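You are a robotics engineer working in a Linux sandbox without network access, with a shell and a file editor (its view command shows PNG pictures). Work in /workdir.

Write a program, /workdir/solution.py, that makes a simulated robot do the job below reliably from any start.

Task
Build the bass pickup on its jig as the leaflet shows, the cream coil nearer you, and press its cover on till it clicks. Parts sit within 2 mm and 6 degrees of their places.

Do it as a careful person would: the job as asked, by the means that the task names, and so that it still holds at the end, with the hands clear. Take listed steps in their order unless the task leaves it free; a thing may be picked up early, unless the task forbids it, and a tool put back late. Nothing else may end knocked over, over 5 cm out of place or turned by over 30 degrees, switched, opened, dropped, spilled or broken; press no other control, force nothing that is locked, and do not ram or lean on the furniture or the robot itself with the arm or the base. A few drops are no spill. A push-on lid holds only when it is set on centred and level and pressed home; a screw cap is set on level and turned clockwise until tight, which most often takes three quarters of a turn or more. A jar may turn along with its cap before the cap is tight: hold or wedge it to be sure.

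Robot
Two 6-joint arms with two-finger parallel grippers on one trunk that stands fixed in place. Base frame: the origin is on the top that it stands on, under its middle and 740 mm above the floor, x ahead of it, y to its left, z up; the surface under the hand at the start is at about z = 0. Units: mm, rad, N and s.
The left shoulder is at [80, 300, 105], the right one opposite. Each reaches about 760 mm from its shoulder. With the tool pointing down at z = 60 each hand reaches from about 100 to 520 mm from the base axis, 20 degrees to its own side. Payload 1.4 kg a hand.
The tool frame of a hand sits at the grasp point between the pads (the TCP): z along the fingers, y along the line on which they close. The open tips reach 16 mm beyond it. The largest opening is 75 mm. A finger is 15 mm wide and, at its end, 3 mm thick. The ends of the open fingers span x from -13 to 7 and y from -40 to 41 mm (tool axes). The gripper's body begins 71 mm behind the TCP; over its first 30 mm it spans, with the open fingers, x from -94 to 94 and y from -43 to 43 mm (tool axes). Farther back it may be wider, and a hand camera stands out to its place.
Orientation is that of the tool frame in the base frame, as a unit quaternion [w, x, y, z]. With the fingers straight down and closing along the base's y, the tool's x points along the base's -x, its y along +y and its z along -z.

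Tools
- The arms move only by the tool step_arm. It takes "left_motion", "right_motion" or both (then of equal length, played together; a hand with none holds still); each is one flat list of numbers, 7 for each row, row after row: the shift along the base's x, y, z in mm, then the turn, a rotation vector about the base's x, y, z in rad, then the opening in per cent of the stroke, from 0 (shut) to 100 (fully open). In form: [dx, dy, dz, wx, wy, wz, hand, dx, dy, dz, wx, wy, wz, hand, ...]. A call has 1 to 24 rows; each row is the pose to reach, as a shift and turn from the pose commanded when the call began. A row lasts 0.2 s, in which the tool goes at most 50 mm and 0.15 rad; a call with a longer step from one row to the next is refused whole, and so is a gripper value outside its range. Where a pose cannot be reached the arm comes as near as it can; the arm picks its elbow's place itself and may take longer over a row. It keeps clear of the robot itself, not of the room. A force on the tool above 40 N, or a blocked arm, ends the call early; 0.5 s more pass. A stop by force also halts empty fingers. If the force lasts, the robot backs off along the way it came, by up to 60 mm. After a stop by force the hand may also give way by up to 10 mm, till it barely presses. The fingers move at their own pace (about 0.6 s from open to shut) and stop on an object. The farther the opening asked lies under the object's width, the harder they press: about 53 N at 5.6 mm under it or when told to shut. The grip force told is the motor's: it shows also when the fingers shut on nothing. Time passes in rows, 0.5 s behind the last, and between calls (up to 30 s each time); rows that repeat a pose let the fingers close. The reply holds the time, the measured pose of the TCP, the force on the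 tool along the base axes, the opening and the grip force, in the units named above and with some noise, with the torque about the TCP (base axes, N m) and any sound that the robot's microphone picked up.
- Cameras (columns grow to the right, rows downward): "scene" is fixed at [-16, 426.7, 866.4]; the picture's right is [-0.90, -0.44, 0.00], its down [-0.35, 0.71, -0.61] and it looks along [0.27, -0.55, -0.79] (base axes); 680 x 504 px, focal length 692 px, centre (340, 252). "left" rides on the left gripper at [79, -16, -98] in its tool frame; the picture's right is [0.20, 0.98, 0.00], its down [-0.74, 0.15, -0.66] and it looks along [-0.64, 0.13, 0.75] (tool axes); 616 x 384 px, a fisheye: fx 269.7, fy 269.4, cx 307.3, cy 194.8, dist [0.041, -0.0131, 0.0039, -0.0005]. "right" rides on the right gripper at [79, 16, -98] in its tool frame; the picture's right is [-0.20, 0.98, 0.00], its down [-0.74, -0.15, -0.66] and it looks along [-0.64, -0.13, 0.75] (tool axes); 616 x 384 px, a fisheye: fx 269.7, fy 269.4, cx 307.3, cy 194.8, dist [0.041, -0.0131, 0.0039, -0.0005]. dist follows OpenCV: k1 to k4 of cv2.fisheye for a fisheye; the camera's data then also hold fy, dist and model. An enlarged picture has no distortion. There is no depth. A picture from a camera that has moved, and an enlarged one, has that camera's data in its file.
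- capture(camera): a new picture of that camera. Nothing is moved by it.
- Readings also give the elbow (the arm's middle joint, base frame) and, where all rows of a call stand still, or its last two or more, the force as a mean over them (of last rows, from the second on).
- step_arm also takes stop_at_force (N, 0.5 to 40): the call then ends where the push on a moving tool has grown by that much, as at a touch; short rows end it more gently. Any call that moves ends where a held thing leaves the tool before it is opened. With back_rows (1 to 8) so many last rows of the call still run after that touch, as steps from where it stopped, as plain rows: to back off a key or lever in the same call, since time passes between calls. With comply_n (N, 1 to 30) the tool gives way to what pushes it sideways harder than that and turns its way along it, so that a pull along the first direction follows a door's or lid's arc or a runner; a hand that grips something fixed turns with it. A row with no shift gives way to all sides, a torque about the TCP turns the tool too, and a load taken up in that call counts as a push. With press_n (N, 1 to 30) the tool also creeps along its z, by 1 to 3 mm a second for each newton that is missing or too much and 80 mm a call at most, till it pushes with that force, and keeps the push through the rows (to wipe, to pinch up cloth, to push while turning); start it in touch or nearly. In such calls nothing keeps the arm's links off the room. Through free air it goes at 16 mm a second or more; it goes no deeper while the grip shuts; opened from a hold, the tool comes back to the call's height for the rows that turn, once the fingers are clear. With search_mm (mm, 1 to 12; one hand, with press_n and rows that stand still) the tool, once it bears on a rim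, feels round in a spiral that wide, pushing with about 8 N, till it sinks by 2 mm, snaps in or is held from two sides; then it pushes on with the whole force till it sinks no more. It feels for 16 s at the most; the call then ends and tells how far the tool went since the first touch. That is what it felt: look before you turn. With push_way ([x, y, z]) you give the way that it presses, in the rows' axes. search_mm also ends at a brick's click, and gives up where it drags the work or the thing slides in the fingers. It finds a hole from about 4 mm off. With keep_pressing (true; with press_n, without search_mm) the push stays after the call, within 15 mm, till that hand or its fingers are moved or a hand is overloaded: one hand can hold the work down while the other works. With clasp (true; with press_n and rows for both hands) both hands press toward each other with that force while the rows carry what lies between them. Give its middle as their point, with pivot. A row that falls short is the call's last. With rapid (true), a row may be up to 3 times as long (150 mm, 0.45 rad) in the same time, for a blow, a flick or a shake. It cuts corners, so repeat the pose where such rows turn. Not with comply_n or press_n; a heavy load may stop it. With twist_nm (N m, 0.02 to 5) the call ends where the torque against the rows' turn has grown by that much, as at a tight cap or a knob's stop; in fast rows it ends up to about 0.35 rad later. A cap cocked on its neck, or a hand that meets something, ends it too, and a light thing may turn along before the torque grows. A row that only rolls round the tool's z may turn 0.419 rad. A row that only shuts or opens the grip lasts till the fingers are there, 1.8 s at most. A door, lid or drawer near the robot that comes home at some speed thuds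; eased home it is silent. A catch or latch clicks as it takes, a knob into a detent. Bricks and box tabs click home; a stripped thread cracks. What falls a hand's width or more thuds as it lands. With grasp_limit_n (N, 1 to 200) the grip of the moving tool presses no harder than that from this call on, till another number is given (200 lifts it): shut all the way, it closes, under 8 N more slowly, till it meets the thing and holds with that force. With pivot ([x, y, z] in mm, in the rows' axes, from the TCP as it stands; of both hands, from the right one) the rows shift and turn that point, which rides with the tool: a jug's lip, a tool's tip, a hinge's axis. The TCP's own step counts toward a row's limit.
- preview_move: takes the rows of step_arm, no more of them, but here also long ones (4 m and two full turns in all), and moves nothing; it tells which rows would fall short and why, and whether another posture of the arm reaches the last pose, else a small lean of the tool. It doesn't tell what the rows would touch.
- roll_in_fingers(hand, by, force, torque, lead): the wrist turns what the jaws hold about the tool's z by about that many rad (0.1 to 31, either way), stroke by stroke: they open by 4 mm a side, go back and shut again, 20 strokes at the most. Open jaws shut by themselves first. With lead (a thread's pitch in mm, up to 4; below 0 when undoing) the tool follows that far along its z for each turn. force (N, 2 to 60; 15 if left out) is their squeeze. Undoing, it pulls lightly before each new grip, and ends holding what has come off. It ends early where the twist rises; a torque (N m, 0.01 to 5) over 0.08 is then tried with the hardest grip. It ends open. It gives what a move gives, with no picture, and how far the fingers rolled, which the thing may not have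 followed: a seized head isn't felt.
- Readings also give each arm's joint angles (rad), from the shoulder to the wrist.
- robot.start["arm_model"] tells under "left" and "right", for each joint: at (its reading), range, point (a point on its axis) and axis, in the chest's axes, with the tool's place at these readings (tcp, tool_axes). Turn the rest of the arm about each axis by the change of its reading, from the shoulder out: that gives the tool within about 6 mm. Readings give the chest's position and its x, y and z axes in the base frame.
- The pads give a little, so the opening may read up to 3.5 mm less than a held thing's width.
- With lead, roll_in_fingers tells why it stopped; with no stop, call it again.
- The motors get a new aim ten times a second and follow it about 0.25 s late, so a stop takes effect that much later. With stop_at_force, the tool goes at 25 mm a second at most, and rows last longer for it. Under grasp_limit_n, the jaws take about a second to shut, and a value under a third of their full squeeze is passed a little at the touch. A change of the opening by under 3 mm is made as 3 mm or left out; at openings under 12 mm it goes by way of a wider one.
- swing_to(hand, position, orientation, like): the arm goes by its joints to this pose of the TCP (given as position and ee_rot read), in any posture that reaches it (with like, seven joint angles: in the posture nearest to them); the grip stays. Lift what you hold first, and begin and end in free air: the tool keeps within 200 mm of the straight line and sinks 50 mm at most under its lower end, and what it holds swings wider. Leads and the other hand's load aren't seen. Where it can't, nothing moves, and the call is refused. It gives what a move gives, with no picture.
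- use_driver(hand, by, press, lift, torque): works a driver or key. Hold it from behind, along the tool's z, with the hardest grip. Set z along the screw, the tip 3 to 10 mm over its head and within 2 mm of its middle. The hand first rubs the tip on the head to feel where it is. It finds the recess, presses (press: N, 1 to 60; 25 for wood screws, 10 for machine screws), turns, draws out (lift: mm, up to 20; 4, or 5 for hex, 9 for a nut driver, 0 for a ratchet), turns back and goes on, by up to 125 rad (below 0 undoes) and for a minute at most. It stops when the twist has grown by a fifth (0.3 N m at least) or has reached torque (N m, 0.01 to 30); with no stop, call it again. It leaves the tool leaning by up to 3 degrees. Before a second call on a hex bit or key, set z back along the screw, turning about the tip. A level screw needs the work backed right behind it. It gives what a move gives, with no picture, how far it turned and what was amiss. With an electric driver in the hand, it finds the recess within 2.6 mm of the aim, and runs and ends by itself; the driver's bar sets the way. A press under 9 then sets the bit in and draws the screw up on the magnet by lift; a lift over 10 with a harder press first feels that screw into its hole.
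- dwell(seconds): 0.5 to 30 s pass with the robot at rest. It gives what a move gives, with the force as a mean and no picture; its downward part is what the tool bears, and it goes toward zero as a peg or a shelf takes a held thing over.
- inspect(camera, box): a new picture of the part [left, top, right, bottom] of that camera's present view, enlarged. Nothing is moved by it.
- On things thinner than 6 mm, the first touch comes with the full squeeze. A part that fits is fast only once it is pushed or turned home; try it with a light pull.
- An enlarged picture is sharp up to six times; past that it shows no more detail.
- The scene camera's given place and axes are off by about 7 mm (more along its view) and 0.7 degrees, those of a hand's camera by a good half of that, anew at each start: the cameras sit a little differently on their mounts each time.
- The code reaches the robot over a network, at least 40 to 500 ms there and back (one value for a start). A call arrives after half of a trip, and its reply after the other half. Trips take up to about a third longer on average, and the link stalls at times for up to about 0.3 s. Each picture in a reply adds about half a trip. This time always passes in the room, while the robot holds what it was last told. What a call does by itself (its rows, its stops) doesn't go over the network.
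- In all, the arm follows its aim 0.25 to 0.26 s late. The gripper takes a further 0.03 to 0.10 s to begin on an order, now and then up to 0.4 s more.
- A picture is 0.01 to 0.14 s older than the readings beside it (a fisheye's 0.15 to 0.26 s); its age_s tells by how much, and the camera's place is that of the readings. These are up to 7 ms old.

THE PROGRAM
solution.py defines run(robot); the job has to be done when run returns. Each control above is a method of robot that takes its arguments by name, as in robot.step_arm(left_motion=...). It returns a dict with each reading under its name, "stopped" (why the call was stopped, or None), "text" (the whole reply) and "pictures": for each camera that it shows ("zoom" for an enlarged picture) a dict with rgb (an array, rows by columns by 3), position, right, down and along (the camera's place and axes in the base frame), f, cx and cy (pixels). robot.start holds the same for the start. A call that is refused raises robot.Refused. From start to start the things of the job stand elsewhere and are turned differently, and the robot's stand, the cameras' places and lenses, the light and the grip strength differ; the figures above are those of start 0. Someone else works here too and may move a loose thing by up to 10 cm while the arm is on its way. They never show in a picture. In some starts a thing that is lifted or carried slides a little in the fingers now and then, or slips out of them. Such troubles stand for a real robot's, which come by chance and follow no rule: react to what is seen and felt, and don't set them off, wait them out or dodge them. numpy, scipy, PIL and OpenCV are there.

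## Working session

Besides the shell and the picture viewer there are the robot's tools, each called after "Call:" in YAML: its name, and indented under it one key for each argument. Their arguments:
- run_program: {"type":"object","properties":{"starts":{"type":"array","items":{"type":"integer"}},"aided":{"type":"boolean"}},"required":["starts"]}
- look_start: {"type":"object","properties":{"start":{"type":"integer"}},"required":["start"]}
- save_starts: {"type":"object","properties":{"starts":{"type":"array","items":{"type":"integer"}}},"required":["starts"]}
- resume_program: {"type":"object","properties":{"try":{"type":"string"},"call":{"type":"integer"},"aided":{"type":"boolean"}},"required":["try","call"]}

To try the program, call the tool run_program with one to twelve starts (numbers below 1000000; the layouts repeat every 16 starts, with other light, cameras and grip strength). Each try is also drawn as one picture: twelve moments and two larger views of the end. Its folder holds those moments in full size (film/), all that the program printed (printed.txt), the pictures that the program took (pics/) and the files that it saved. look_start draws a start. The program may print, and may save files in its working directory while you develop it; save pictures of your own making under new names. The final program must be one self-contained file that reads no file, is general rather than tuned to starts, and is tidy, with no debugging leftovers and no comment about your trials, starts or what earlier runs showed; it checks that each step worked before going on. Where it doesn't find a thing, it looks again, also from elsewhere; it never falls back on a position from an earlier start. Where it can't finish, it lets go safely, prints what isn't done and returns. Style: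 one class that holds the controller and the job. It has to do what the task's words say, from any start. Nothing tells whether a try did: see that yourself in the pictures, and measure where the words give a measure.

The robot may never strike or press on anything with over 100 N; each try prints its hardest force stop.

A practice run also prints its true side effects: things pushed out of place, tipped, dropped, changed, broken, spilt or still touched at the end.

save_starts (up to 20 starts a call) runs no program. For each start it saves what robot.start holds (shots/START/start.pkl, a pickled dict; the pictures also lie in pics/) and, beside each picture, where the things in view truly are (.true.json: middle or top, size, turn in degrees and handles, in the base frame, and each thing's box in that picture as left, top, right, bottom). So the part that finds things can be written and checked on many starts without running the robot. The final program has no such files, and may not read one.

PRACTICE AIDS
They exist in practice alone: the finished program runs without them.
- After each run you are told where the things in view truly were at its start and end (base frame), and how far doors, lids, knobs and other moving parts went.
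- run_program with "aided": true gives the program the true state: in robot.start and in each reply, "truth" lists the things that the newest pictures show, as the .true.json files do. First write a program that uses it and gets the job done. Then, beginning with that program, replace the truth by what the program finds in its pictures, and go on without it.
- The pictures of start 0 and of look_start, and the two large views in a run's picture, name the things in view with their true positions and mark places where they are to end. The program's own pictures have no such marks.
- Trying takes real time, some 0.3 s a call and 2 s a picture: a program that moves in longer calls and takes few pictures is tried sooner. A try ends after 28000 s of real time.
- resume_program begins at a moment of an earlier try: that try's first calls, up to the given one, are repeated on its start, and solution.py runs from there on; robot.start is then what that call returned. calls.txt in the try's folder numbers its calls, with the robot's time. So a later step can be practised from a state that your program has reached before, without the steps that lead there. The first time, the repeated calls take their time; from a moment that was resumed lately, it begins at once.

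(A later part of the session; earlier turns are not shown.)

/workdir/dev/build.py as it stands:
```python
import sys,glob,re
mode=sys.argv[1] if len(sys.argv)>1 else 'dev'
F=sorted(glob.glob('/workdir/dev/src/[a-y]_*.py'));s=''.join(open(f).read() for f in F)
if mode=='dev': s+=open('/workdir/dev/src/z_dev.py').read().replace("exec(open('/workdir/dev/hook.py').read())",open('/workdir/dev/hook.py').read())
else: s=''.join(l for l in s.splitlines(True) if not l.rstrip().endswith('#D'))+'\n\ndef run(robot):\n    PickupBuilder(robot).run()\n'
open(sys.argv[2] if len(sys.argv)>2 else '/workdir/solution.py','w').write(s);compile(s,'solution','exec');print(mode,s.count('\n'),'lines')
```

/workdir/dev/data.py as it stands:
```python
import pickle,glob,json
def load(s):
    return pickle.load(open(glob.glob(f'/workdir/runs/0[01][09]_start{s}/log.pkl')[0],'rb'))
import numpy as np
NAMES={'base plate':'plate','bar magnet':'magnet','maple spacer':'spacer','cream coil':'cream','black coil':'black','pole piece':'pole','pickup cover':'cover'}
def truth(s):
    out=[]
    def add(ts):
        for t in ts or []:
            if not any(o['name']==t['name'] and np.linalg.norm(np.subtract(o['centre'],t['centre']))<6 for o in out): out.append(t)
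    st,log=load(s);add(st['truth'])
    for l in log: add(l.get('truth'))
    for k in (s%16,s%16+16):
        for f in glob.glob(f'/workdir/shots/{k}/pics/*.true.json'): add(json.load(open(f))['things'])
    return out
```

```bash
cd /workdir && cat runs/019_start100/notes.txt | head -40; echo ------; grep -v "  fit\|  touch" runs/019_start111/notes.txt | cut -c1-220 | sed -n 1,200p
```

```text
38 fingers 0.97
40 fingers 0.98
42 fingers 0.92
42 cal 10 [ 0.1   0.42  1.18  0.89 -4.11] [2.98 0.07 3.86] [263.3  -86.28] 1.18
42 mat 5234.97 268 [411.8 -88. ]
42 found plate [437.8   80.6   13.49   0.49] [445.31  88.79   3.35   0.14]
42 found cover [ 202.35 -274.8    -1.      0.6 ] [ 205.94 -293.39    0.28    0.2 ]
42 found black coil [ 144.53 -154.83    0.58    0.64] [ 161.79 -163.34    0.36    0.14]
42 found cream coil [308.05  65.61   3.38   0.49] [316.6   48.04   1.     0.11]
42 found magnet [373.04  31.41  14.31   0.59] [ 558.56 -371.13   14.29    0.22]
42 found spacer [426.32 -87.4   15.52   0.79] [459.89 -87.94  16.33   0.73] [ 425.89 -103.66   16.26    0.53]
42 poles 222,-170,12:0.60 236,113,12:0.59 273,-290,12:0.51 240,-199,12:0.50 255,-244,12:0.48 515,-90,12:0.48 411,-328,12:0.45 486,-212,12:0.42 124,-369,12:0.27 467,91,12:0.25 226,163,12:0.16 128,-356,12:0.16
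42 == plate [437.8   80.6   13.49] 9.81 68.00
42 SETBACK no grasp of the plate is within reach
42 == plate [437.8   80.6   13.49] 9.81 68.00
42 SETBACK no grasp of the plate is within reach
42 == plate [437.8   80.6   13.49] 9.81 68.00
42 SETBACK no grasp of the plate is within reach
42 == plate [437.8   80.6   13.49] 9.81 68.00
42 SETBACK no grasp of the plate is within reach
42 == plate [437.8   80.6   13.49] 9.81 68.00
42 SETBACK no grasp of the plate is within reach
42 == plate [437.8   80.6   13.49] 9.81 68.00
42 SETBACK no grasp of the plate is within reach
42 == plate [437.8   80.6   13.49] 9.81 68.00
42 SETBACK no grasp of the plate is within reach
42 == plate [437.8   80.6   13.49] 9.81 68.00
42 SETBACK no grasp of the plate is within reach
43 END t 96.00
------
38 fingers 1.00
40 fingers 1.00
42 fingers 0.97
42 cal 10 [ 0.15  0.46  0.56  1.86 -0.73] [-2.9  -1.17 -0.41] [ 164.85 -134.64] 1.18
42 mat 7587.90 268 [ 313.7 -136.2]
42 found plate [184.56  13.22   1.28   0.73] [204.91  12.92   5.58   0.07]
42 found cover [ 197.38 -301.43   -0.4     0.7 ] [ 200.76 -282.02   -1.39    0.13]
42 found black coil [  7.07 -88.12   2.91   0.66] [ -9.88 -95.97   3.03   0.2 ]
42 found cream coil [ 412.79 -266.8    -1.62    0.71] [ 411.93 -246.61   -0.67    0.2 ]
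42 found magnet [274.54 -17.96  14.33   0.67] [ 577.59 -417.     15.47    0.27]
42 found spacer [ 327.58 -137.9    13.88    0.77] [ 361.6  -137.91   14.13    0.77] [ 437.63 -244.14   12.96    0.61]
42 poles 14,-149,12:0.59 -21,-149,12:0.56 422,-85,12:0.53 107,-241,12:0.49 343,-361,12:0.45 305,-172,20:0.39 252,-253,20:0.36 336,-83,20:0.32 440,198,12:0.24 116,167,4:0.19 -31,-144,4:0.16 92,-413,12:0.15
42 == plate [184.56  13.22   1.28] 0.79 62.70
42 plan 1.35 0.79 0.55 70 0.62
44 track 1.00
46 track 0.99
48 down [ 0.41  0.23 -0.1 ] [1.8 2.8 4.2]
49 grip 53.00 41.20
49 grasp [-0.    0.8  -0.   -0.01 -0.   -0.33]
50 held 1.00 [ 0.83 -0.07 -0.14  0.1   0.05 -0.36] [0.91 1.   0.  ]
53 held 0.95 [-0.03  0.02 -0.06  0.13  0.09 -0.01] [0.95 0.   0.  ]
53 aim [-0.34  0.43 40.54  0.41 -0.24 -0.49] 0.82
55 held 0.96 [-0.01 -0.01  0.04 -0.04 -0.32 -0.02] [0.96 0.   0.  ]
55 aim [ 0.71  0.09  8.77 -0.06 -0.17  0.51] 0.92
57 held 0.95 [ 0.01 -0.01 -0.02 -0.03 -0.08 -0.  ] [0.95 0.   0.  ]
57 aim [ 0.7  -0.01  9.93 -0.16 -0.13  0.05] 0.68
59 at [-0.05 -0.26  1.07 -0.08 -0.05 -0.11] [1.3 1.5 1.4]
59 HEIGHT 1.07 [1.3 1.5 1.4]
62 SEAT [ 0.14  0.1   0.4  -0.47  0.26 -0.01] 0.15 0.84 [0.98 0.98 0.98 0.71]
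62 == magnet [274.54 -17.96  14.33] 0.26 112.90
62 plan 0.27 0.26 88.87 28 0.00
65 track 0.94
67 track 0.95
71 felt 0.33 [0.9 0.7 4.2]
75 down [-0.66 -0.42 -0.1 ] [1.1 1.1 0.6]
76 grip 10.90 30.00
76 grasp [ 0.    1.03  0.    0.29 -0.    0.08]
77 held 0.89 [ 0.2  -0.03  0.08  0.02 -0.08  0.08] [0.89 0.86 0.  ]
79 !! stopped in row 6 (right hand): the held thing left the tool; the commanded pose is now the measured one stopped in row 6 (right hand): the held thing left the tool; the commanded pose is now the measured one
79 SETBACK the magnet slipped out of the fingers
103 mat 7802.73 268 [ 313.7 -136.2]
103 found cover [ 197.11 -301.67   -0.33    0.68] [ 199.38 -281.97   -0.91    0.17]
103 found black coil [  7.35 -87.8    2.94   0.66] [ -9.85 -95.7    2.6    0.13]
103 found cream coil [ 412.84 -266.64   -1.92    0.69] [ 411.91 -246.94   -1.02    0.19]
103 found magnet [ 183.74 -116.93   20.48    0.73] [ 577.63 -415.46   16.42    0.26]
103 found spacer [ 361.67 -137.89   13.76    0.73] [ 327.77 -137.93   13.56    0.71] [ 272.59 -257.17   14.56    0.49]
103 poles 14,-149,12:0.59 -21,-148,12:0.58 422,-84,12:0.54 106,-241,12:0.49 343,-361,12:0.44 305,-172,20:0.41 253,-253,20:0.36 336,-83,20:0.32 440,198,12:0.31 -39,-240,4:0.16 470,-350,12:0.14 112,-401,4:0.13
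103 == magnet [ 183.74 -116.93   20.48] 4.25 177.20
103 plan 0.67 4.25 132.39 28 0.00
105 track 0.92
107 track 0.86
111 felt -1.12 [0.  0.9 3.4]
115 down [ 0.56  1.22 -0.15] [ 0.5 -0.4  1.3]
116 grip 10.90 29.20
116 grasp [-0.    1.62  0.    0.39  0.   -0.17]
117 held 0.88 [ 0.05 -0.13  0.06  0.26 -0.    0.06] [0.88 0.91 0.  ]
124 jig -0.30
127 held 0.94 [ 0.04 -0.03  0.08  0.03 -0.08 -0.01] [0.94 0.   0.  ]
127 aim [ 0.3   1.29 35.4  -0.28  3.15  0.12] 1.93
129 held 1.00 [-0.04  0.01  0.06 -0.05 -0.06 -0.01] [1. 0. 0.]
129 aim [-2.19  0.48  6.39  0.31  0.23 -0.52] 2.64
131 held 1.00 [-0.01  0.    0.05 -0.01 -0.01 -0.01] [1. 0. 0.]
131 aim [-0.19  0.11  7.27  0.01 -0.11 -0.  ] 0.66
139 HEIGHT 0.86 [ 0.  -0.8  3.9]
145 jig 0.63
148 held 0.91 [ 0.39  0.01  0.07 -0.04  0.17  0.15] [0.91 0.9  0.  ]
148 aim [-0.49  0.65 15.28  0.16  3.26  0.68] 1.95
150 held 0.90 [ 0.02  0.02  0.03 -0.04  0.02  0.09] [0.9  0.71 0.  ]
150 aim [-1.29  0.43  7.82  0.14  0.24 -0.24] 1.83
152 held 0.91 [-0.02  0.01  0.03 -0.02  0.    0.03] [0.91 0.81 0.  ]
152 aim [-0.07  0.23  6.14  0.06  0.28 -0.02] 0.48
159 HEIGHT 0.18 [ 0.4 -0.8  3.7]
162 SEAT [ 0.52  0.09  0.9   0.03 -0.68  0.11] 0.53 1.31 [0.95 0.93 0.93 0.96]
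171 jig 0.66
178 press 8 [ 1.52  1.75 -0.09] [-0.5  1.  10.5]
180 FELT 0.03
187 jig -0.13
194 press 8 [0.33 0.35 0.36] [1.4 2.3 8.6]
195 FELT 0.20
196 == spacer [ 361.67 -137.89   13.76] 1.35 387.50
196 plan 0.56 1.35 88.98 21.00 0.00
199 track 1.00
201 track 0.98
204 felt -0.07 [0.2 0.1 0.5]
208 down [-0.2  -0.83 -0.44] [1.3 0.8 0.2]
209 grip 3.90 36.90
209 grasp [ 0.   -0.39  0.    0.18 -0.    0.18]
210 held 1.00 [-0.72 -0.13  0.03  0.23  0.    0.12] [0.85 1.   0.  ]
217 jig 0.04
220 held 1.00 [ 0.05  0.   -0.    0.01 -0.02 -0.05] [1. 0. 0.]
220 aim [-1.45 -1.42 32.4  -0.26  3.19 -0.35] 3.67
222 held 1.00 [ 0.04 -0.01 -0.    0.04 -0.04 -0.02] [1. 0. 0.]
222 aim [-1.01  1.09  6.28 -0.15  0.65 -0.15] 1.44
224 held 1.00 [ 0.03 -0.01 -0.    0.03 -0.04 -0.03] [1. 0. 0.]
224 aim [ 0.25  0.11  7.22  0.08 -0.2  -0.15] 0.24
232 HEIGHT 1.31 [0.2 0.2 3.8]
237 jig 2.00
240 held 1.00 [ 0.84 -0.05  0.    0.07  0.01  0.14] [0.88 1.   0.  ]
240 aim [ 0.72 -3.1  15.25 -0.26  2.54  0.62] 3.60
242 held 1.00 [-0.03  0.01 -0.   -0.02  0.02  0.03] [1. 0. 0.]
242 aim [-1.26  2.61  6.7   0.16  0.3  -0.03] 2.61
244 held 1.00 [-0.01  0.01  0.   -0.02  0.02  0.02] [1. 0. 0.]
244 aim [ 0.66 -0.19  6.3   0.18 -0.04 -0.24] 0.39
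251 HEIGHT -0.51 [0.2 1.  8. ]
254 SEAT [ 0.4   0.29 -0.46 -0.03 -0.59  0.11] 0.40 0.81 [0.98 1.   0.91 0.93]
254 == spacer [ 327.77 -137.93   13.56] 1.30 507.20
254 plan 0.53 1.30 88.92 21.00 0.00
257 track 1.00
259 track 0.95
262 felt -0.08 [-0.7 -0.1  2.5]
266 down [0.11 0.32 0.87] [0.  0.1 0.3]
267 down [-0.56  0.13  0.15] [-2.2 -0.1 -0.1]
268 grip 3.90 36.80
268 grasp [ 0.    0.1   0.   -0.32  0.    0.03]
269 held 1.00 [-0.47 -0.1  -0.03  0.18 -0.07  0.13] [1. 0. 0.]
275 jig 1.60
278 held 1.00 [-0.05 -0.03 -0.    0.04 -0.04  0.02] [1. 0. 0.]
278 aim [ 0.13 -1.49 34.26 -0.67  3.77  0.32] 2.27
280 held 1.00 [ 0.01  0.01 -0.01  0.   -0.04 -0.  ] [1. 0. 0.]
280 aim [-0.1   0.28  6.64  0.39 -0.02  0.18] 0.55
288 HEIGHT -0.14 [-0.4 -1.1  3.2]
291 SEAT [ 0.64 -0.03  0.56 -0.04 -0.15  0.36] 0.66 0.65 [0.97 0.98 0.98 0.89]
291 == black coil [  7.35 -87.8    2.94] 0.18 578.20
291 plan 6.91 0.18 -154.54 38 0.00
293 !! None right hand out of reach, approached as far as the arm can: row 15 (row 15: the arm would meet the robot's body; short by 20.0 mm and 0.087 rad)
294 !! None right hand out of reach, approached as far as the arm can: row 1 (row 1: the arm would meet the robot's body; short by 24.0 mm and 0.105 rad)
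294 SETBACK the hand did not get where it was sent
294 == black coil [  7.35 -87.8    2.94] 0.18 585.20
294 plan 6.91 0.18 -154.54 38 0.00
295 !! None right hand out of reach, approached as far as the arm can: row 1 (row 1: the arm would meet the robot's body; short by 24.0 mm and 0.105 rad)
296 !! None right hand out of reach, approached as far as the arm can: row 1 (row 1: the arm would meet the robot's body; short by 25.0 mm and 0.105 rad)
296 SETBACK the hand did not get where it was sent
296 == black coil [  7.35 -87.8    2.94] 0.18 587.90
296 plan 6.91 0.18 -154.54 38 0.00
297 !! None right hand out of reach, approached as far as the arm can: row 1 (row 1: the arm would meet the robot's body; short by 23.0 mm and 0.105 rad)
298 !! None right hand out of reach, approached as far as the arm can: row 1 (row 1: the arm would meet the robot's body; short by 23.0 mm and 0.105 rad)
298 SETBACK the hand did not get where it was sent
298 == black coil [  7.35 -87.8    2.94] 0.18 590.50
298 plan 6.91 0.18 -154.54 38 0.00
299 !! None right hand out of reach, approached as far as the arm can: row 1 (row 1: the arm would meet the robot's body; short by 24.0 mm and 0.105 rad)
300 !! None right hand out of reach, approached as far as the arm can: row 1 (row 1: the arm would meet the robot's body; short by 26.0 mm and 0.105 rad)
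300 SETBACK the hand did not get where it was sent
300 == black coil [  7.35 -87.8    2.94] 0.18 593.20
300 plan 6.91 0.18 -154.54 38 0.00
301 !! None right hand out of reach, approached as far as the arm can: row 1 (row 1: the arm would meet the robot's body; short by 22.0 mm and 0.105 rad)
302 !! None right hand out of reach, approached as far as the arm can: row 1 (row 1: the arm would meet the robot's body; short by 23.0 mm and 0.105 rad)
302 SETBACK the hand did not get where it was sent
302 == black coil [  7.35 -87.8    2.94] 0.18 595.80
302 plan 6.91 0.18 -154.54 38 0.00
303 !! None right hand out of reach, approached as far as the arm can: row 1 (row 1: the arm would meet the robot's body; short by 25.0 mm and 0.105 rad)
304 !! None right hand out of reach, approached as far as the arm can: row 1 (row 1: the arm would meet the robot's body; short by 24.0 mm and 0.105 rad)
304 SETBACK the hand did not get where it was sent
304 == black coil [  7.35 -87.8    2.94] 0.18 598.50
304 plan 6.91 0.18 -154.54 38 0.00
305 !! None right hand out of reach, approached as far as the arm can: row 1 (row 1: the arm would meet the robot's body; short by 25.0 mm and 0.105 rad)
306 !! None right hand out of reach, approached as far as the arm can: row 1 (row 1: the arm would meet the robot's body; short by 23.0 mm and 0.105 rad)
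306 SETBACK the hand did not get where it was sent
306 == black coil [  7.35 -87.8    2.94] 0.18 601.10
306 plan 6.91 0.18 -154.54 38 0.00
307 !! None right hand out of reach, approached as far as the arm can: row 1 (row 1: the arm would meet the robot's body; short by 24.0 mm and 0.105 rad)
308 !! None right hand out of reach, approached as far as the arm can: row 1 (row 1: the arm would meet the robot's body; short by 23.0 mm and 0.105 rad)
308 SETBACK the hand did not get where it was sent
309 END t 605.00
```

View /workdir/runs/019_start100/film.png

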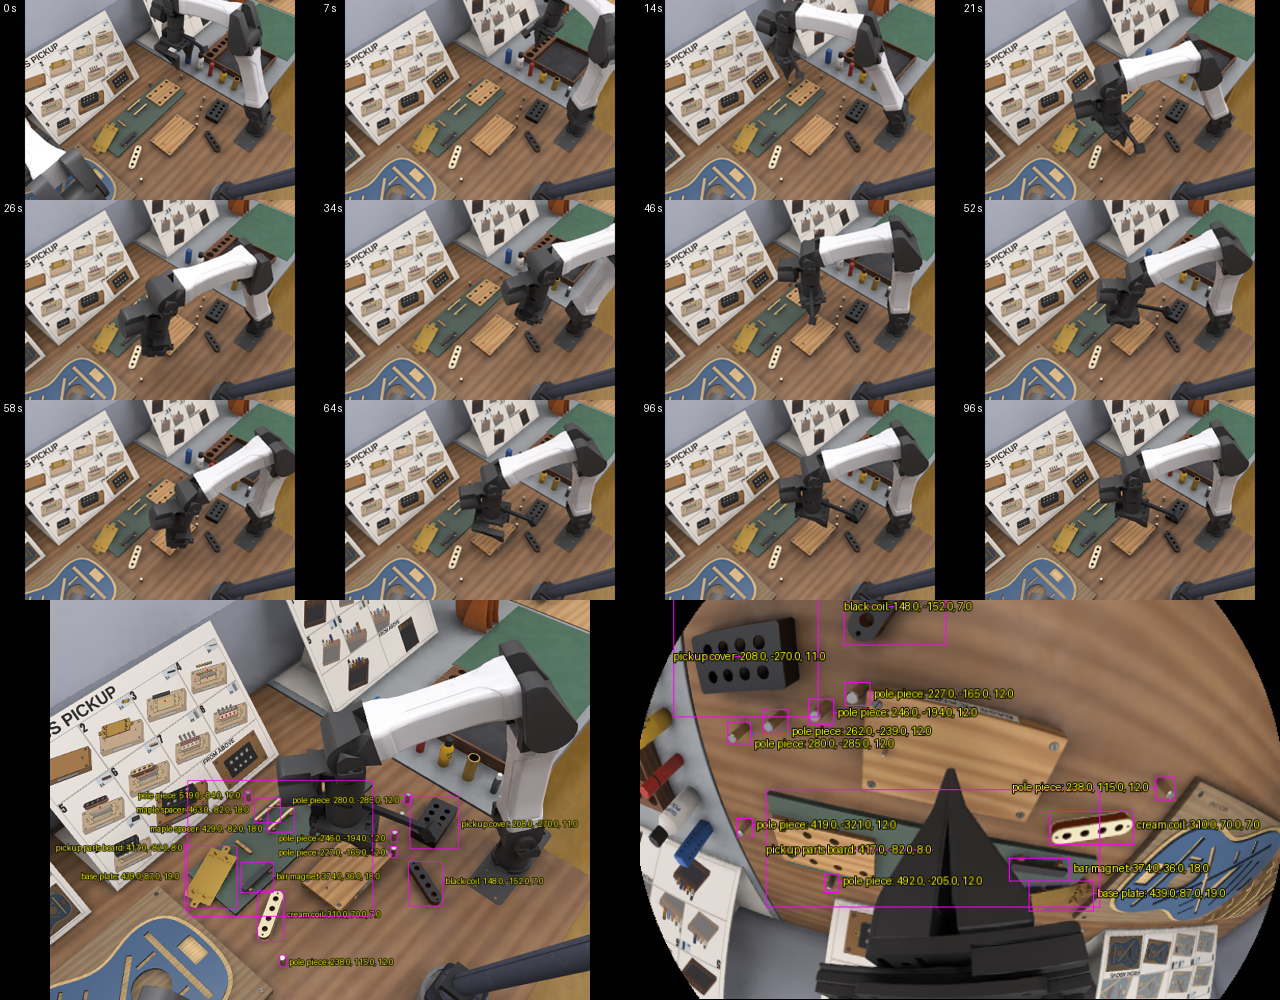

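```bash
cd /workdir && grep -v "  fit\|  touch\|held\|aim\|track\|grasp\|down" runs/019_start107/notes.txt | cut -c1-200 | sed -n 1,200p
```

```text
38 fingers 0.99
40 fingers 0.99
42 fingers 0.94
42 cal 11 [-0.1   0.37  0.73 -0.49  1.42] [ 3.17 -0.13 -2.29] [ 262.27 -180.11] 1.06
42 mat 7065.83 272 [ 391.9 -175.8]
42 found plate [460.92 -57.39  -1.07   0.15] [ 294.6  -173.02   18.44    0.08]
42 found cover [ 337.71 -424.12   -1.79    0.6 ] [ 318.37 -427.44   -1.74    0.16]
42 found black coil [ 157.42 -233.8     1.2     0.65] [ 144.2  -220.17    0.97    0.16]
42 found cream coil [  70.48 -112.02    3.81    0.35] [  53.23 -101.19    3.76    0.08]
42 found magnet [349.83 -59.83  15.06   0.61] [ 207.62 -193.02   16.51    0.18]
42 found spacer [ 406.48 -177.84   13.26    0.65] [ 437.59 -177.93   14.99    0.58] [361.78  72.49  15.98   0.52]
42 poles 181,-166,12:0.70 261,-74,12:0.65 242,-310,12:0.59 413,-432,12:0.56 360,-338,20:0.51 496,-360,12:0.48 499,-243,12:0.42 458,-234,12:0.32 37,-449,4:0.31 507,-366,4:0.22 418,-443,4:0.20 56,-441,1
65 mat 7129.56 272 [ 393.9 -175.8]
65 found plate [455.04 -56.27   9.39   0.37] [464.9  -55.15  -3.09   0.11]
65 found cover [ 337.35 -424.14   -1.77    0.61] [ 318.45 -427.32   -2.2     0.17]
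65 found black coil [ 157.98 -233.9     0.96    0.66] [ 144.55 -220.49    0.88    0.14]
65 found cream coil [  70.55 -112.13    4.05    0.39] [  54.06 -102.27    4.99    0.07]
65 found magnet [350.03 -59.96  15.28   0.6 ] [ 209.3  -208.58   14.75    0.19]
65 found spacer [ 407.63 -177.33   12.55    0.71] [ 442.08 -175.25   14.91    0.68] [343.08  73.68  15.37   0.52]
65 poles 182,-166,12:0.70 261,-74,12:0.63 242,-310,12:0.61 360,-338,20:0.59 413,-432,12:0.55 495,-360,12:0.50 499,-243,12:0.48 456,-234,20:0.34 55,-450,4:0.25 123,-454,12:0.23 418,-442,4:0.20 529,161,
65 == plate [455.04 -56.27   9.39] 17.52 111.50
65 plan 11.07 32.71 -97.71 62 0.42
75 grip 52.90 41.90
81 SETBACK the plate slipped out of the fingers
106 mat 7461.54 272 [ 393.9 -175.8]
106 found plate [ 246.46 -181.43   18.55    0.62] [ 307.75 -166.14    1.45    0.11]
106 found cover [ 337.39 -424.34   -1.66    0.62] [ 356.19 -422.2    -2.47    0.16]
106 found black coil [ 157.61 -233.85    1.19    0.65] [ 144.17 -220.18    0.72    0.15]
106 found cream coil [  70.64 -111.93    4.17    0.35] [  54.89 -102.42    4.29    0.09]
106 found magnet [349.82 -60.22  15.52   0.59] [ 207.77 -178.26   15.87    0.27]
106 found spacer [ 407.71 -176.1    15.47    0.67] [ 441.88 -174.82   15.26    0.67] [344.31  74.07  14.78   0.53]
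106 poles 181,-166,12:0.69 261,-74,12:0.63 242,-310,12:0.61 413,-432,12:0.58 360,-338,20:0.54 496,-360,12:0.51 499,-242,12:0.46 457,-234,20:0.37 58,-450,4:0.28 418,-442,4:0.24 507,-365,4:0.21 77,-489,
106 == plate [ 246.46 -181.43   18.55] 0.83 189.00
106 plan 1.86 0.83 -86.12 70 0.62
113 grip 53.20 41.20
123 at [-0.27 -0.04  0.13  0.01 -0.02  0.06] [-0.9 -0.7  2.5]
123 HEIGHT 0.13 [-0.9 -0.7  2.5]
126 SEAT [-0.09 -0.14  0.16 -0.17 -0.46  0.07] 0.20 0.63 [0.99 0.96 0.96 0.63]
126 == magnet [349.82 -60.22  15.52] 0.60 232.10
126 plan 0.27 0.60 91.18 28 0.00
135 felt 0.87 [1.5 1.  4.6]
143 grip 11.20 31.80
151 jig -1.33
168 HEIGHT -0.53 [0.6 1.6 4.4]
171 SEAT [-0.61  0.47  0.94 -0.3   0.83  0.12] 0.63 1.46 [0.84 0.85 0.91 0.83]
180 jig 0.98
186 press 8 [-0.38  1.62  0.37] [-1.8  0.2  8.3]
188 FELT -0.74
194 jig 0.38
201 press 8 [-1.16 -1.75  0.81] [-0.9  0.9  8.4]
202 FELT -0.72
203 == spacer [ 407.71 -176.1    15.47] 0.67 383.10
203 plan 0.56 0.67 91.32 21.00 0.00
211 felt -0.96 [-0.9 -0.7  0.6]
216 grip 4.20 33.40
224 jig -1.51
239 HEIGHT -0.12 [0.7 0.9 4.5]
242 SEAT [-0.12 -0.01 -0.5   0.19 -0.44  0.18] 0.13 0.77 [0.96 0.96 0.91 0.89]
242 == spacer [ 441.88 -174.82   15.26] 1.13 455.40
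242 plan 0.47 1.13 91.30 21.00 0.00
252 felt -1.37 [-1.2 -0.3  3.9]
257 grip 4.20 33.40
265 jig 0.26
280 HEIGHT -0.61 [-1.   0.8  4. ]
283 SEAT [ 0.1   0.55  0.23 -0.   -0.02 -0.21] 0.67 0.24 [0.96 0.95 0.84 0.82]
283 == black coil [ 157.61 -233.85    1.19] 1.01 532.60
283 plan 0.07 1.01 -45.14 38 0.00
292 grip 20.70 31.00
302 at [ 0.01 -0.34  0.25 -0.16  0.3   0.07] [-0.1  0.2  5.4]
302 HEIGHT 0.25 [-0.1  0.2  5.4]
305 SEAT [ 0.55  0.2   0.96 -0.22 -0.33 -0.06] 0.56 1.26 [0.98 0.97 0.96 0.52]
305 == cream coil [  70.64 -111.93    4.17] 1.63 568.40
305 plan 2.59 11.31 -31.13 38 3.15
313 felt -0.63 [1.1 0.7 2.6]
318 grip 20.40 31.60
328 at [-1.06 -0.8   0.56 -0.04  0.38  0.15] [ 0.7 -1.   4.8]
328 HEIGHT 0.57 [ 0.7 -1.   4.8]
331 SEAT [-0.3  -0.56  1.09 -0.14  0.25 -0.09] 0.62 1.31 [1.   0.99 0.98 0.98]
340 jig 0.81
347 press 8 [0.14 0.73 0.57] [-0.1  1.2 10.3]
349 FELT -0.80
350 == pole [ 181.9 -166.8    0. ] 0.00 650.40
350 plan 1.72 0.00 165.00 25.50 3.25
357 grip 8.10 34.00
365 at [-0.68 -0.67 16.74 -0.07  0.32  0.04] [ 0.8 -0.2  5.6]
365 stands 2.25
365 HEIGHT 16.75 [ 0.8 -0.2  5.6]
373 at [-1.65 -0.05 19.65 -0.08  0.11  0.22] [-0.3  0.2  4.1]
373 stands -0.66
373 HEIGHT 19.66 [-0.3  0.2  4.1]
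381 at [-1.5  -0.26 18.64  0.12  0.17 -0.01] [1.3 0.9 6.9]
381 stands 0.34
381 HEIGHT 18.66 [1.3 0.9 6.9]
385 at [-1.44 -0.57 18.76 -0.19  0.11  0.34] [1.7 0.6 6.2]
385 stands 0.23
385 HEIGHT 18.77 [1.7 0.6 6.2]
386 SETBACK the pole does not go into its seat
394 == pole [ 182.6  -166.24    1.65] 0.48 736.40
394 plan 1.72 0.48 150.62 25.50 3.25
402 grip 8.10 40.20
410 at [-0.34 -0.23 17.96  0.05 -0.25 -0.15] [1.  1.4 6. ]
410 stands 1.04
410 HEIGHT 17.96 [1.  1.4 6. ]
414 at [-0.91  0.57  4.02  0.27  0.35 -0.13] [ 0.4 -0.1  4.6]
414 HEIGHT 4.02 [ 0.4 -0.1  4.6]
417 SEAT [ 0.03 -0.04  3.    0.02  0.01  0.  ] 0.04 3.00 [0.45 0.48 0.47 0.46]
424 jig 0.12
430 press 8 [ 1.84 -1.16  0.44] [-0.1  1.8  9.3]
432 FELT 0.12
433 == pole [261.9 -74.8   0. ] 0.00 810.70
433 plan 2.09 0.00 75.00 25.50 3.25
440 grip 8.10 39.20
448 at [-0.87  0.18 17.46  0.01 -0.21  0.16] [-0.1  0.4  3.8]
448 stands 1.54
448 HEIGHT 17.46 [-0.1  0.4  3.8]
454 at [-0.95 -0.99 18.87 -0.05  0.29  0.06] [1. 0. 5.]
454 stands 0.12
454 HEIGHT 18.88 [1. 0. 5.]
460 at [-1.4   0.29 19.08  0.23  0.01  0.34] [1.7 0.5 4.5]
460 stands -0.09
460 HEIGHT 19.09 [1.7 0.5 4.5]
466 at [ 0.04  0.34  4.61  0.01  0.04 -0.11] [-1.5 -0.6  4.9]
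466 HEIGHT 4.61 [-1.5 -0.6  4.9]
469 SEAT [-0.08  0.   -1.01 -0.   -0.04  0.  ] 0.08 1.01 [0.55 0.4  0.49 0.36]
476 jig 0.04
482 press 8 [2.97 1.53 0.71] [0.1 1.9 9.9]
484 FELT -0.19
485 == pole [ 242.9 -310.8    0. ] 0.00 906.10
485 plan 2.09 0.00 -90.00 25.50 3.25
493 grip 8.10 37.10
503 at [-0.81  0.34  2.5   0.14  0.08 -0.21] [ 2.2 -0.3  5.5]
503 HEIGHT 2.51 [ 2.2 -0.3  5.5]
506 SEAT [-0.17  0.02 -0.32 -0.01 -0.11 -0.  ] 0.17 0.33 [0.88 0.63 0.41 0.54]
506 == pole [ 413.9 -432.8    0. ] 0.00 942.50
506 plan 2.10 0.00 45.00 25.50 3.25
513 grip 8.10 39.00
523 at [-0.82 -0.36 18.36  0.06  0.06  0.11] [0.1 0.2 4.2]
523 stands 0.63
523 HEIGHT 18.37 [0.1 0.2 4.2]
529 at [-0.05 -0.09  4.04  0.11 -0.38 -0.19] [0.5 0.3 3.4]
529 HEIGHT 4.04 [0.5 0.3 3.4]
532 SEAT [-0.1   0.04  8.25 -0.02 -0.05  0.  ] 0.10 8.26 [0.42 0.48 0.51 0.38]
540 jig 0.14
547 press 8 [2.77 1.97 0.72] [0.5 0.9 8.6]
548 FELT -0.33
549 == pole [ 360.9 -338.8    8. ] 0.00 1022.00
549 plan 1.82 0.00 90.00 25.50 3.25
556 grip 8.10 33.40
564 at [-1.14  0.63 19.32  0.29  0.3   0.  ] [0.8 0.1 4.4]
564 stands -0.32
564 HEIGHT 19.32 [0.8 0.1 4.4]
572 at [-0.14 -0.1   4.17  0.23  0.24 -0.03] [0.5 1.5 3.6]
572 HEIGHT 4.17 [0.5 1.5 3.6]
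575 SEAT [-0.12  0.14 -0.02 -0.1  -0.06 -0.  ] 0.14 0.04 [0.89 0.45 0.32 0.41]
575 == pole [ 496.9 -360.8    0. ] 0.00 1064.10
575 plan 2.41 0.00 90.00 25.50 3.25
582 grip 8.10 40.20
590 at [-0.42  0.5   2.91 -0.05  0.08 -0.14] [-0.8 -0.4  4.1]
590 HEIGHT 2.92 [-0.8 -0.4  4.1]
593 SEAT [-0.16  0.06  0.15 -0.03 -0.09 -0.  ] 0.16 0.16 [0.91 0.42 0.49 0.34]
593 == pole [ 499.9 -242.8    0. ] 0.00 1094.30
593 plan 2.18 0.00 -90.00 25.50 3.25
601 grip 8.10 40.40
611 at [ 0.26 -0.11  2.29  0.03  0.05  0.11] [-0.4 -0.6  2.4]
611 HEIGHT 2.29 [-0.4 -0.6  2.4]
614 SEAT [-0.01  0.17  2.21 -0.12 -0.02 -0.  ] 0.17 2.22 [0.62 0.91 0.27 0.22]
622 jig 0.71
629 press 8 [-0.37 -3.13  0.49] [0.  0.5 7.7]
631 FELT -0.50
632 == pole [ 457.9 -234.8    8. ] 0.00 1166.80
632 plan 2.17 0.00 60.00 25.50 3.25
642 grip 8.10 37.70
652 at [-1.11 -0.02 17.65  0.04  0.18 -0.07] [-0.5 -1.   3.4]
652 stands 1.34
652 HEIGHT 17.66 [-0.5 -1.   3.4]
658 at [-0.31  0.2   2.54 -0.2  -0.13  0.01] [0.1 0.5 1.5]
658 HEIGHT 2.54 [0.1 0.5 1.5]
661 SEAT [ 0.01  0.01  0.69 -0.   -0.    0.  ] 0.01 0.69 [0.88 0.38 0.4  0.33]
661 == cover [ 337.39 -424.34   -1.66] 0.66 1211.90
661 plan 0.17 0.66 7.69 68 0.00
668 grip 51.50 20.80
676 at [0.06 0.76 1.99 0.18 0.15 0.07] [-0.4 -0.5  0.7]
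676 HEIGHT 1.99 [-0.4 -0.5  0.7]
679 SEAT [ 0.26 -0.13  1.54  0.03  0.07  0.04] 0.27 1.61 [0.93 0.91 0.4  0.36]
687 jig 0.50
693 !! None heard: snap
693 press 30 [2.63 3.03 5.58] [-2.4  4.9 31.4]
695 FELT -0.86
697 END t 1274.40
```

```bash
cd /workdir && grep "==\|plan\|HEIGHT\|SEAT\|FELT\|!!" runs/019_start101/notes.txt | cut -c1-160; cat dev/sim.py | head -60
```

```text
42 == plate [478.1   83.19  14.93] 2.15 56.60
42 plan 8.51 30.33 68.17 70 0.62
59 HEIGHT 0.46 [ 0.8 -1.2  2.4]
62 SEAT [ 0.09  0.3   0.51 -0.11  0.06  0.03] 0.33 0.62 [0.97 0.83 0.49 0.35]
62 == magnet [387.31  -0.55  14.38] 0.69 105.90
62 plan 0.27 0.69 93.74 28 0.00
103 HEIGHT 0.27 [-0.6 -1.3  2.6]
106 SEAT [ 0.16  0.14  0.17 -0.08 -0.36  0.15] 0.22 0.39 [0.89 0.92 0.92 0.73]
106 == spacer [ 450.89 -114.37   15.99] 1.28 185.30
106 plan 0.57 1.28 -85.94 21.00 0.00
142 HEIGHT 0.48 [0.6 0.2 5.1]
145 SEAT [-0.15  0.11 -0.14  0.01  0.04  0.09] 0.16 0.16 [0.96 0.93 0.93 0.93]
145 == spacer [ 484.19 -111.95   16.64] 1.77 259.60
145 plan 0.60 1.77 -85.96 21.00 0.00
183 HEIGHT -0.72 [-1.6 -1.8  1.9]
186 SEAT [-0.31  0.01  0.01  0.   -0.08  0.17] 0.31 0.06 [0.89 0.87 0.82 0.84]
186 == black coil [147.92  69.44   2.94] 0.60 337.30
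186 plan 1.02 0.60 37.57 38 0.00
204 HEIGHT 0.03 [-0.1 -0.3  3.3]
207 SEAT [ 0.14 -0.05  0.99 -0.22  0.19 -0.02] 0.14 1.18 [0.97 0.96 0.96 0.53]
207 == cream coil [255.18  51.08   3.5 ] 1.45 367.20
207 plan 1.71 1.45 80.50 38 3.15
231 HEIGHT 4.50 [-0.2 -0.9  3.4]
234 SEAT [ 0.21 -0.23  0.37  0.58 -0.1   0.07] 0.28 0.56 [0.98 0.98 0.97 0.43]
234 == pole [ 234.  -236.9    0. ] 0.00 404.70
234 plan 1.73 0.00 -90.00 25.50 3.25
250 HEIGHT 2.20 [0.8 1.2 6.4]
253 SEAT [-0.11 -0.01 -0.31  0.01 -0.07 -0.  ] 0.11 0.32 [0.87 0.52 0.47 0.53]
253 == pole [ 355.  -375.9    0. ] 0.00 437.80
253 plan 2.10 0.00 30.00 25.50 3.25
270 HEIGHT 2.21 [1.1 0.2 4.7]
273 SEAT [ 0.03 -0.03 -0.15  0.02  0.02  0.  ] 0.03 0.15 [0.88 0.61 0.41 0.6 ]
273 == pole [191.  -40.9   0. ] 0.00 468.60
273 plan 2.10 0.00 150.00 25.50 3.25
290 HEIGHT 15.91 [-0.9 -1.3  4.9]
298 HEIGHT 6.00 [1.7 1.4 6.6]
301 SEAT [-0.18  0.02  0.38 -0.   -0.11  0.  ] 0.18 0.39 [0.93 0.55 0.57 0.49]
301 == pole [293.  -20.9   0. ] 0.00 519.30
301 plan 2.10 0.00 90.00 25.50 3.25
321 HEIGHT 15.66 [ 0.3 -0.1  4.1]
327 HEIGHT 4.09 [0.4 0.5 4.3]
330 SEAT [-0.36  0.04 -0.44 -0.02 -0.22  0.  ] 0.36 0.46 [0.93 0.48 0.36 0.57]
330 == pole [ 271.  -280.9    0. ] 0.00 566.50
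330 plan 1.80 0.00 60.00 25.50 3.25
346 HEIGHT 18.20 [ 0.1 -0.2  5.3]
352 HEIGHT 18.89 [1.3 0.3 6.1]
358 HEIGHT 19.26 [0.3 1.  4.9]
364 HEIGHT 1.95 [1.  0.3 5.3]
367 SEAT [-0.04  0.01  0.41  0.01 -0.03 -0.  ] 0.04 0.42 [0.96 0.43 0.62 0.33]
367 == pole [ 275.  -332.9    0. ] 0.00 628.90
367 plan 2.22 0.00 -30.00 25.50 3.25
384 HEIGHT 1.32 [1.2 0.4 4.3]
387 SEAT [ 0.02 -0.    0.    0.01  0.02  0.  ] 0.02 0.00 [0.94 0.52 0.49 0.46]
387 == pole [ 402.  -125.9    8. ] 0.00 660.00
387 plan 2.22 0.00 105.00 25.50 3.25
406 HEIGHT 15.46 [1.9 0.3 4.6]
412 HEIGHT 4.31 [1.2 0.8 4.7]
415 SEAT [ 0.2  -0.04  0.07  0.03  0.11  0.  ] 0.20 0.08 [0.94 0.61 0.34 0.47]
415 == pole [129.  -12.9   0. ] 0.00 708.40
415 plan 2.20 0.00 90.00 25.50 3.25
435 HEIGHT 15.18 [1.5 0.2 4.5]
441 HEIGHT 5.79 [-0.2 -0.4  3.6]
444 SEAT [ 0.04 -0.    0.16  0.    0.01  0.  ] 0.04 0.16 [0.95 0.5  0.46 0.35]
444 == cover [ 179.59 -328.79    0.1 ] 0.76 754.60
444 plan 0.15 0.76 46.80 68 0.00
459 HEIGHT 1.31 [-0.4  0.6  3.5]
462 SEAT [ 0.27  0.19  1.68  0.1   0.13 -0.03] 0.29 1.84 [0.92 0.91 0.51 0.57]
476 !! None heard: snap
478 FELT -0.76
# offline helpers: a builder without a robot
import sys,os,subprocess,glob,json;sys.path.insert(0,'/workdir/dev')
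subprocess.run(['python3','/workdir/dev/build.py','dev','/tmp/sol_dev.py'],stdout=subprocess.DEVNULL);exec(compile(open('/tmp/sol_dev.py').read(),'/tmp/sol_dev.py','exec'))
import data
os.chdir('/tmp')
class Fake:
    Refused=Exception
    def __init__(s,st): s.start=st
def offline(st):
    b=Hook(Fake(st));b.out=sys.stdout;return b
TR=pickle.load(open('/workdir/dev/truth.pkl','rb'))
def old_builder(s):
    """builder with the old survey logs, calibrated"""
    st,log=data.load(s);b=offline(st);b.note=lambda *a:None;b.fitted=lambda *a:None;b.all=[];b.fviews=[]
    for l in log:
        if l.get('kind') in('survey','cal','finger'):
            b.take_in(l['reading']);v=make_view(l['pic']);v.q,v.gap,v.n=b.q,b.gap,-1;b.set_camera(v);(b.fviews if l['kind']=='finger' else b.all).append(v)
    b.views=b.all[:9];return b
def run_builder(run):
    run=glob.glob('/workdir/runs/'+run.replace('_','_start'))[0];L=pickle.load(open(run+'/log.pkl','rb'));b=offline(L['start']);b.note=lambda *a:None;b.fitted=lambda *a:None
    F=sorted(glob.glob(f'{run}/pics/*_zoom.png'),key=lambda f:int(os.path.basename(f).split('_')[0]));b.L=L
    def view(i):
        r=L['rec'][i];v=Record(rgb=cv2.GaussianBlur(cv2.imread(F[i])[:,:,::-1].astype(np.float32),(0,0),.6),f=r['f'],centre=r['centre'],mask=np.zeros((616,616),np.uint8),q=r['q'],gap=r['gap'],n=r['n']);b.set_camera(v);return v
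    b.view=view;k=[i for i,r in enumerate(L['rec']) if r['f']>500][0];b.all=[view(i) for i in range(k)];b.fviews=[view(i) for i in range(k,k+3)];b.views=b.all[:len(SURVEY)];return b
def recal(b):
    it=iter(b.all[len(b.views):]);fv=iter(b.fviews if len(b.fviews)==3 else [b.fviews[k] for k in(4,1,0)]);n=[len(b.all)-len(b.views)]
    def look(box=WIDE):
        v=next(fv) if box==FINGERS else next(it);b.gap=v.gap;return v
    def wr(p):
        n[0]-=1;return n[0]>=0
    b.look=look;b.travel=lambda p:None;b.set_opening=lambda w:None;b.within_reach=wr;b.find_jig();b.calibrate()
    for k in('look','travel','set_opening','within_reach'): del b.__dict__[k]
    return b
def true_things(s):
    out=[]
    for t in TR[32+s%16]:
        if t['name'] in NAMES:
            k=NAMES[t['name']];c=np.array(t['centre']);P=shift(c[0],c[1],t['foot_top_z'][0])@turn(t['yaw'])
            if k=='pole' and c[2]<6: P=shift(c[0],c[1],4.75)@turn(t['yaw'],90)@shift(z=-12)
            out.append(new_thing(k,P))
    return out
def report(b,s):
    T=true_things(s);mid=lambda t:apply(t.pose,(0,0,12 if t.kind=='pole' else 0));o=[]
    d=np.median([mid(b.parts(k)[0])-mid([t for t in T if t.kind==k][0]) for k in('magnet','cover','mat') if b.parts(k)],0)*[1,1,0]
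    ok=lambda p,t:p.kind==t.kind and norm((mid(p)-mid(t)-d)[:2])<15
    for t in T:
        m=[p for p in b.things if ok(p,t)]
        if not m: o.append('MISS %s %d,%d'%(t.kind,*t.pose[:2,3]))
        elif t.kind=='pole' and abs(mid(m[0])[2]-mid(t)[2])>3: o.append('LEVEL %d,%d'%(*t.pose[:2,3],))
    o+=['false %s %d,%d,%d:%.2f'%(p.kind,*mid(p),p.rating) for p in b.things[4:] if not any(ok(p,t) for t in T)]
    print(s,s%16,*['%s %.2f'%(k[:3],min(p.rating for p in b.parts(k))) for k in('plate','cover','black coil','cream coil','magnet','spacer') if b.parts(k)],'pole',np.array([p.rating for p in b.parts('pole') if any(ok(p,t) for t in T)][-3:]),*o,flush=True)
```

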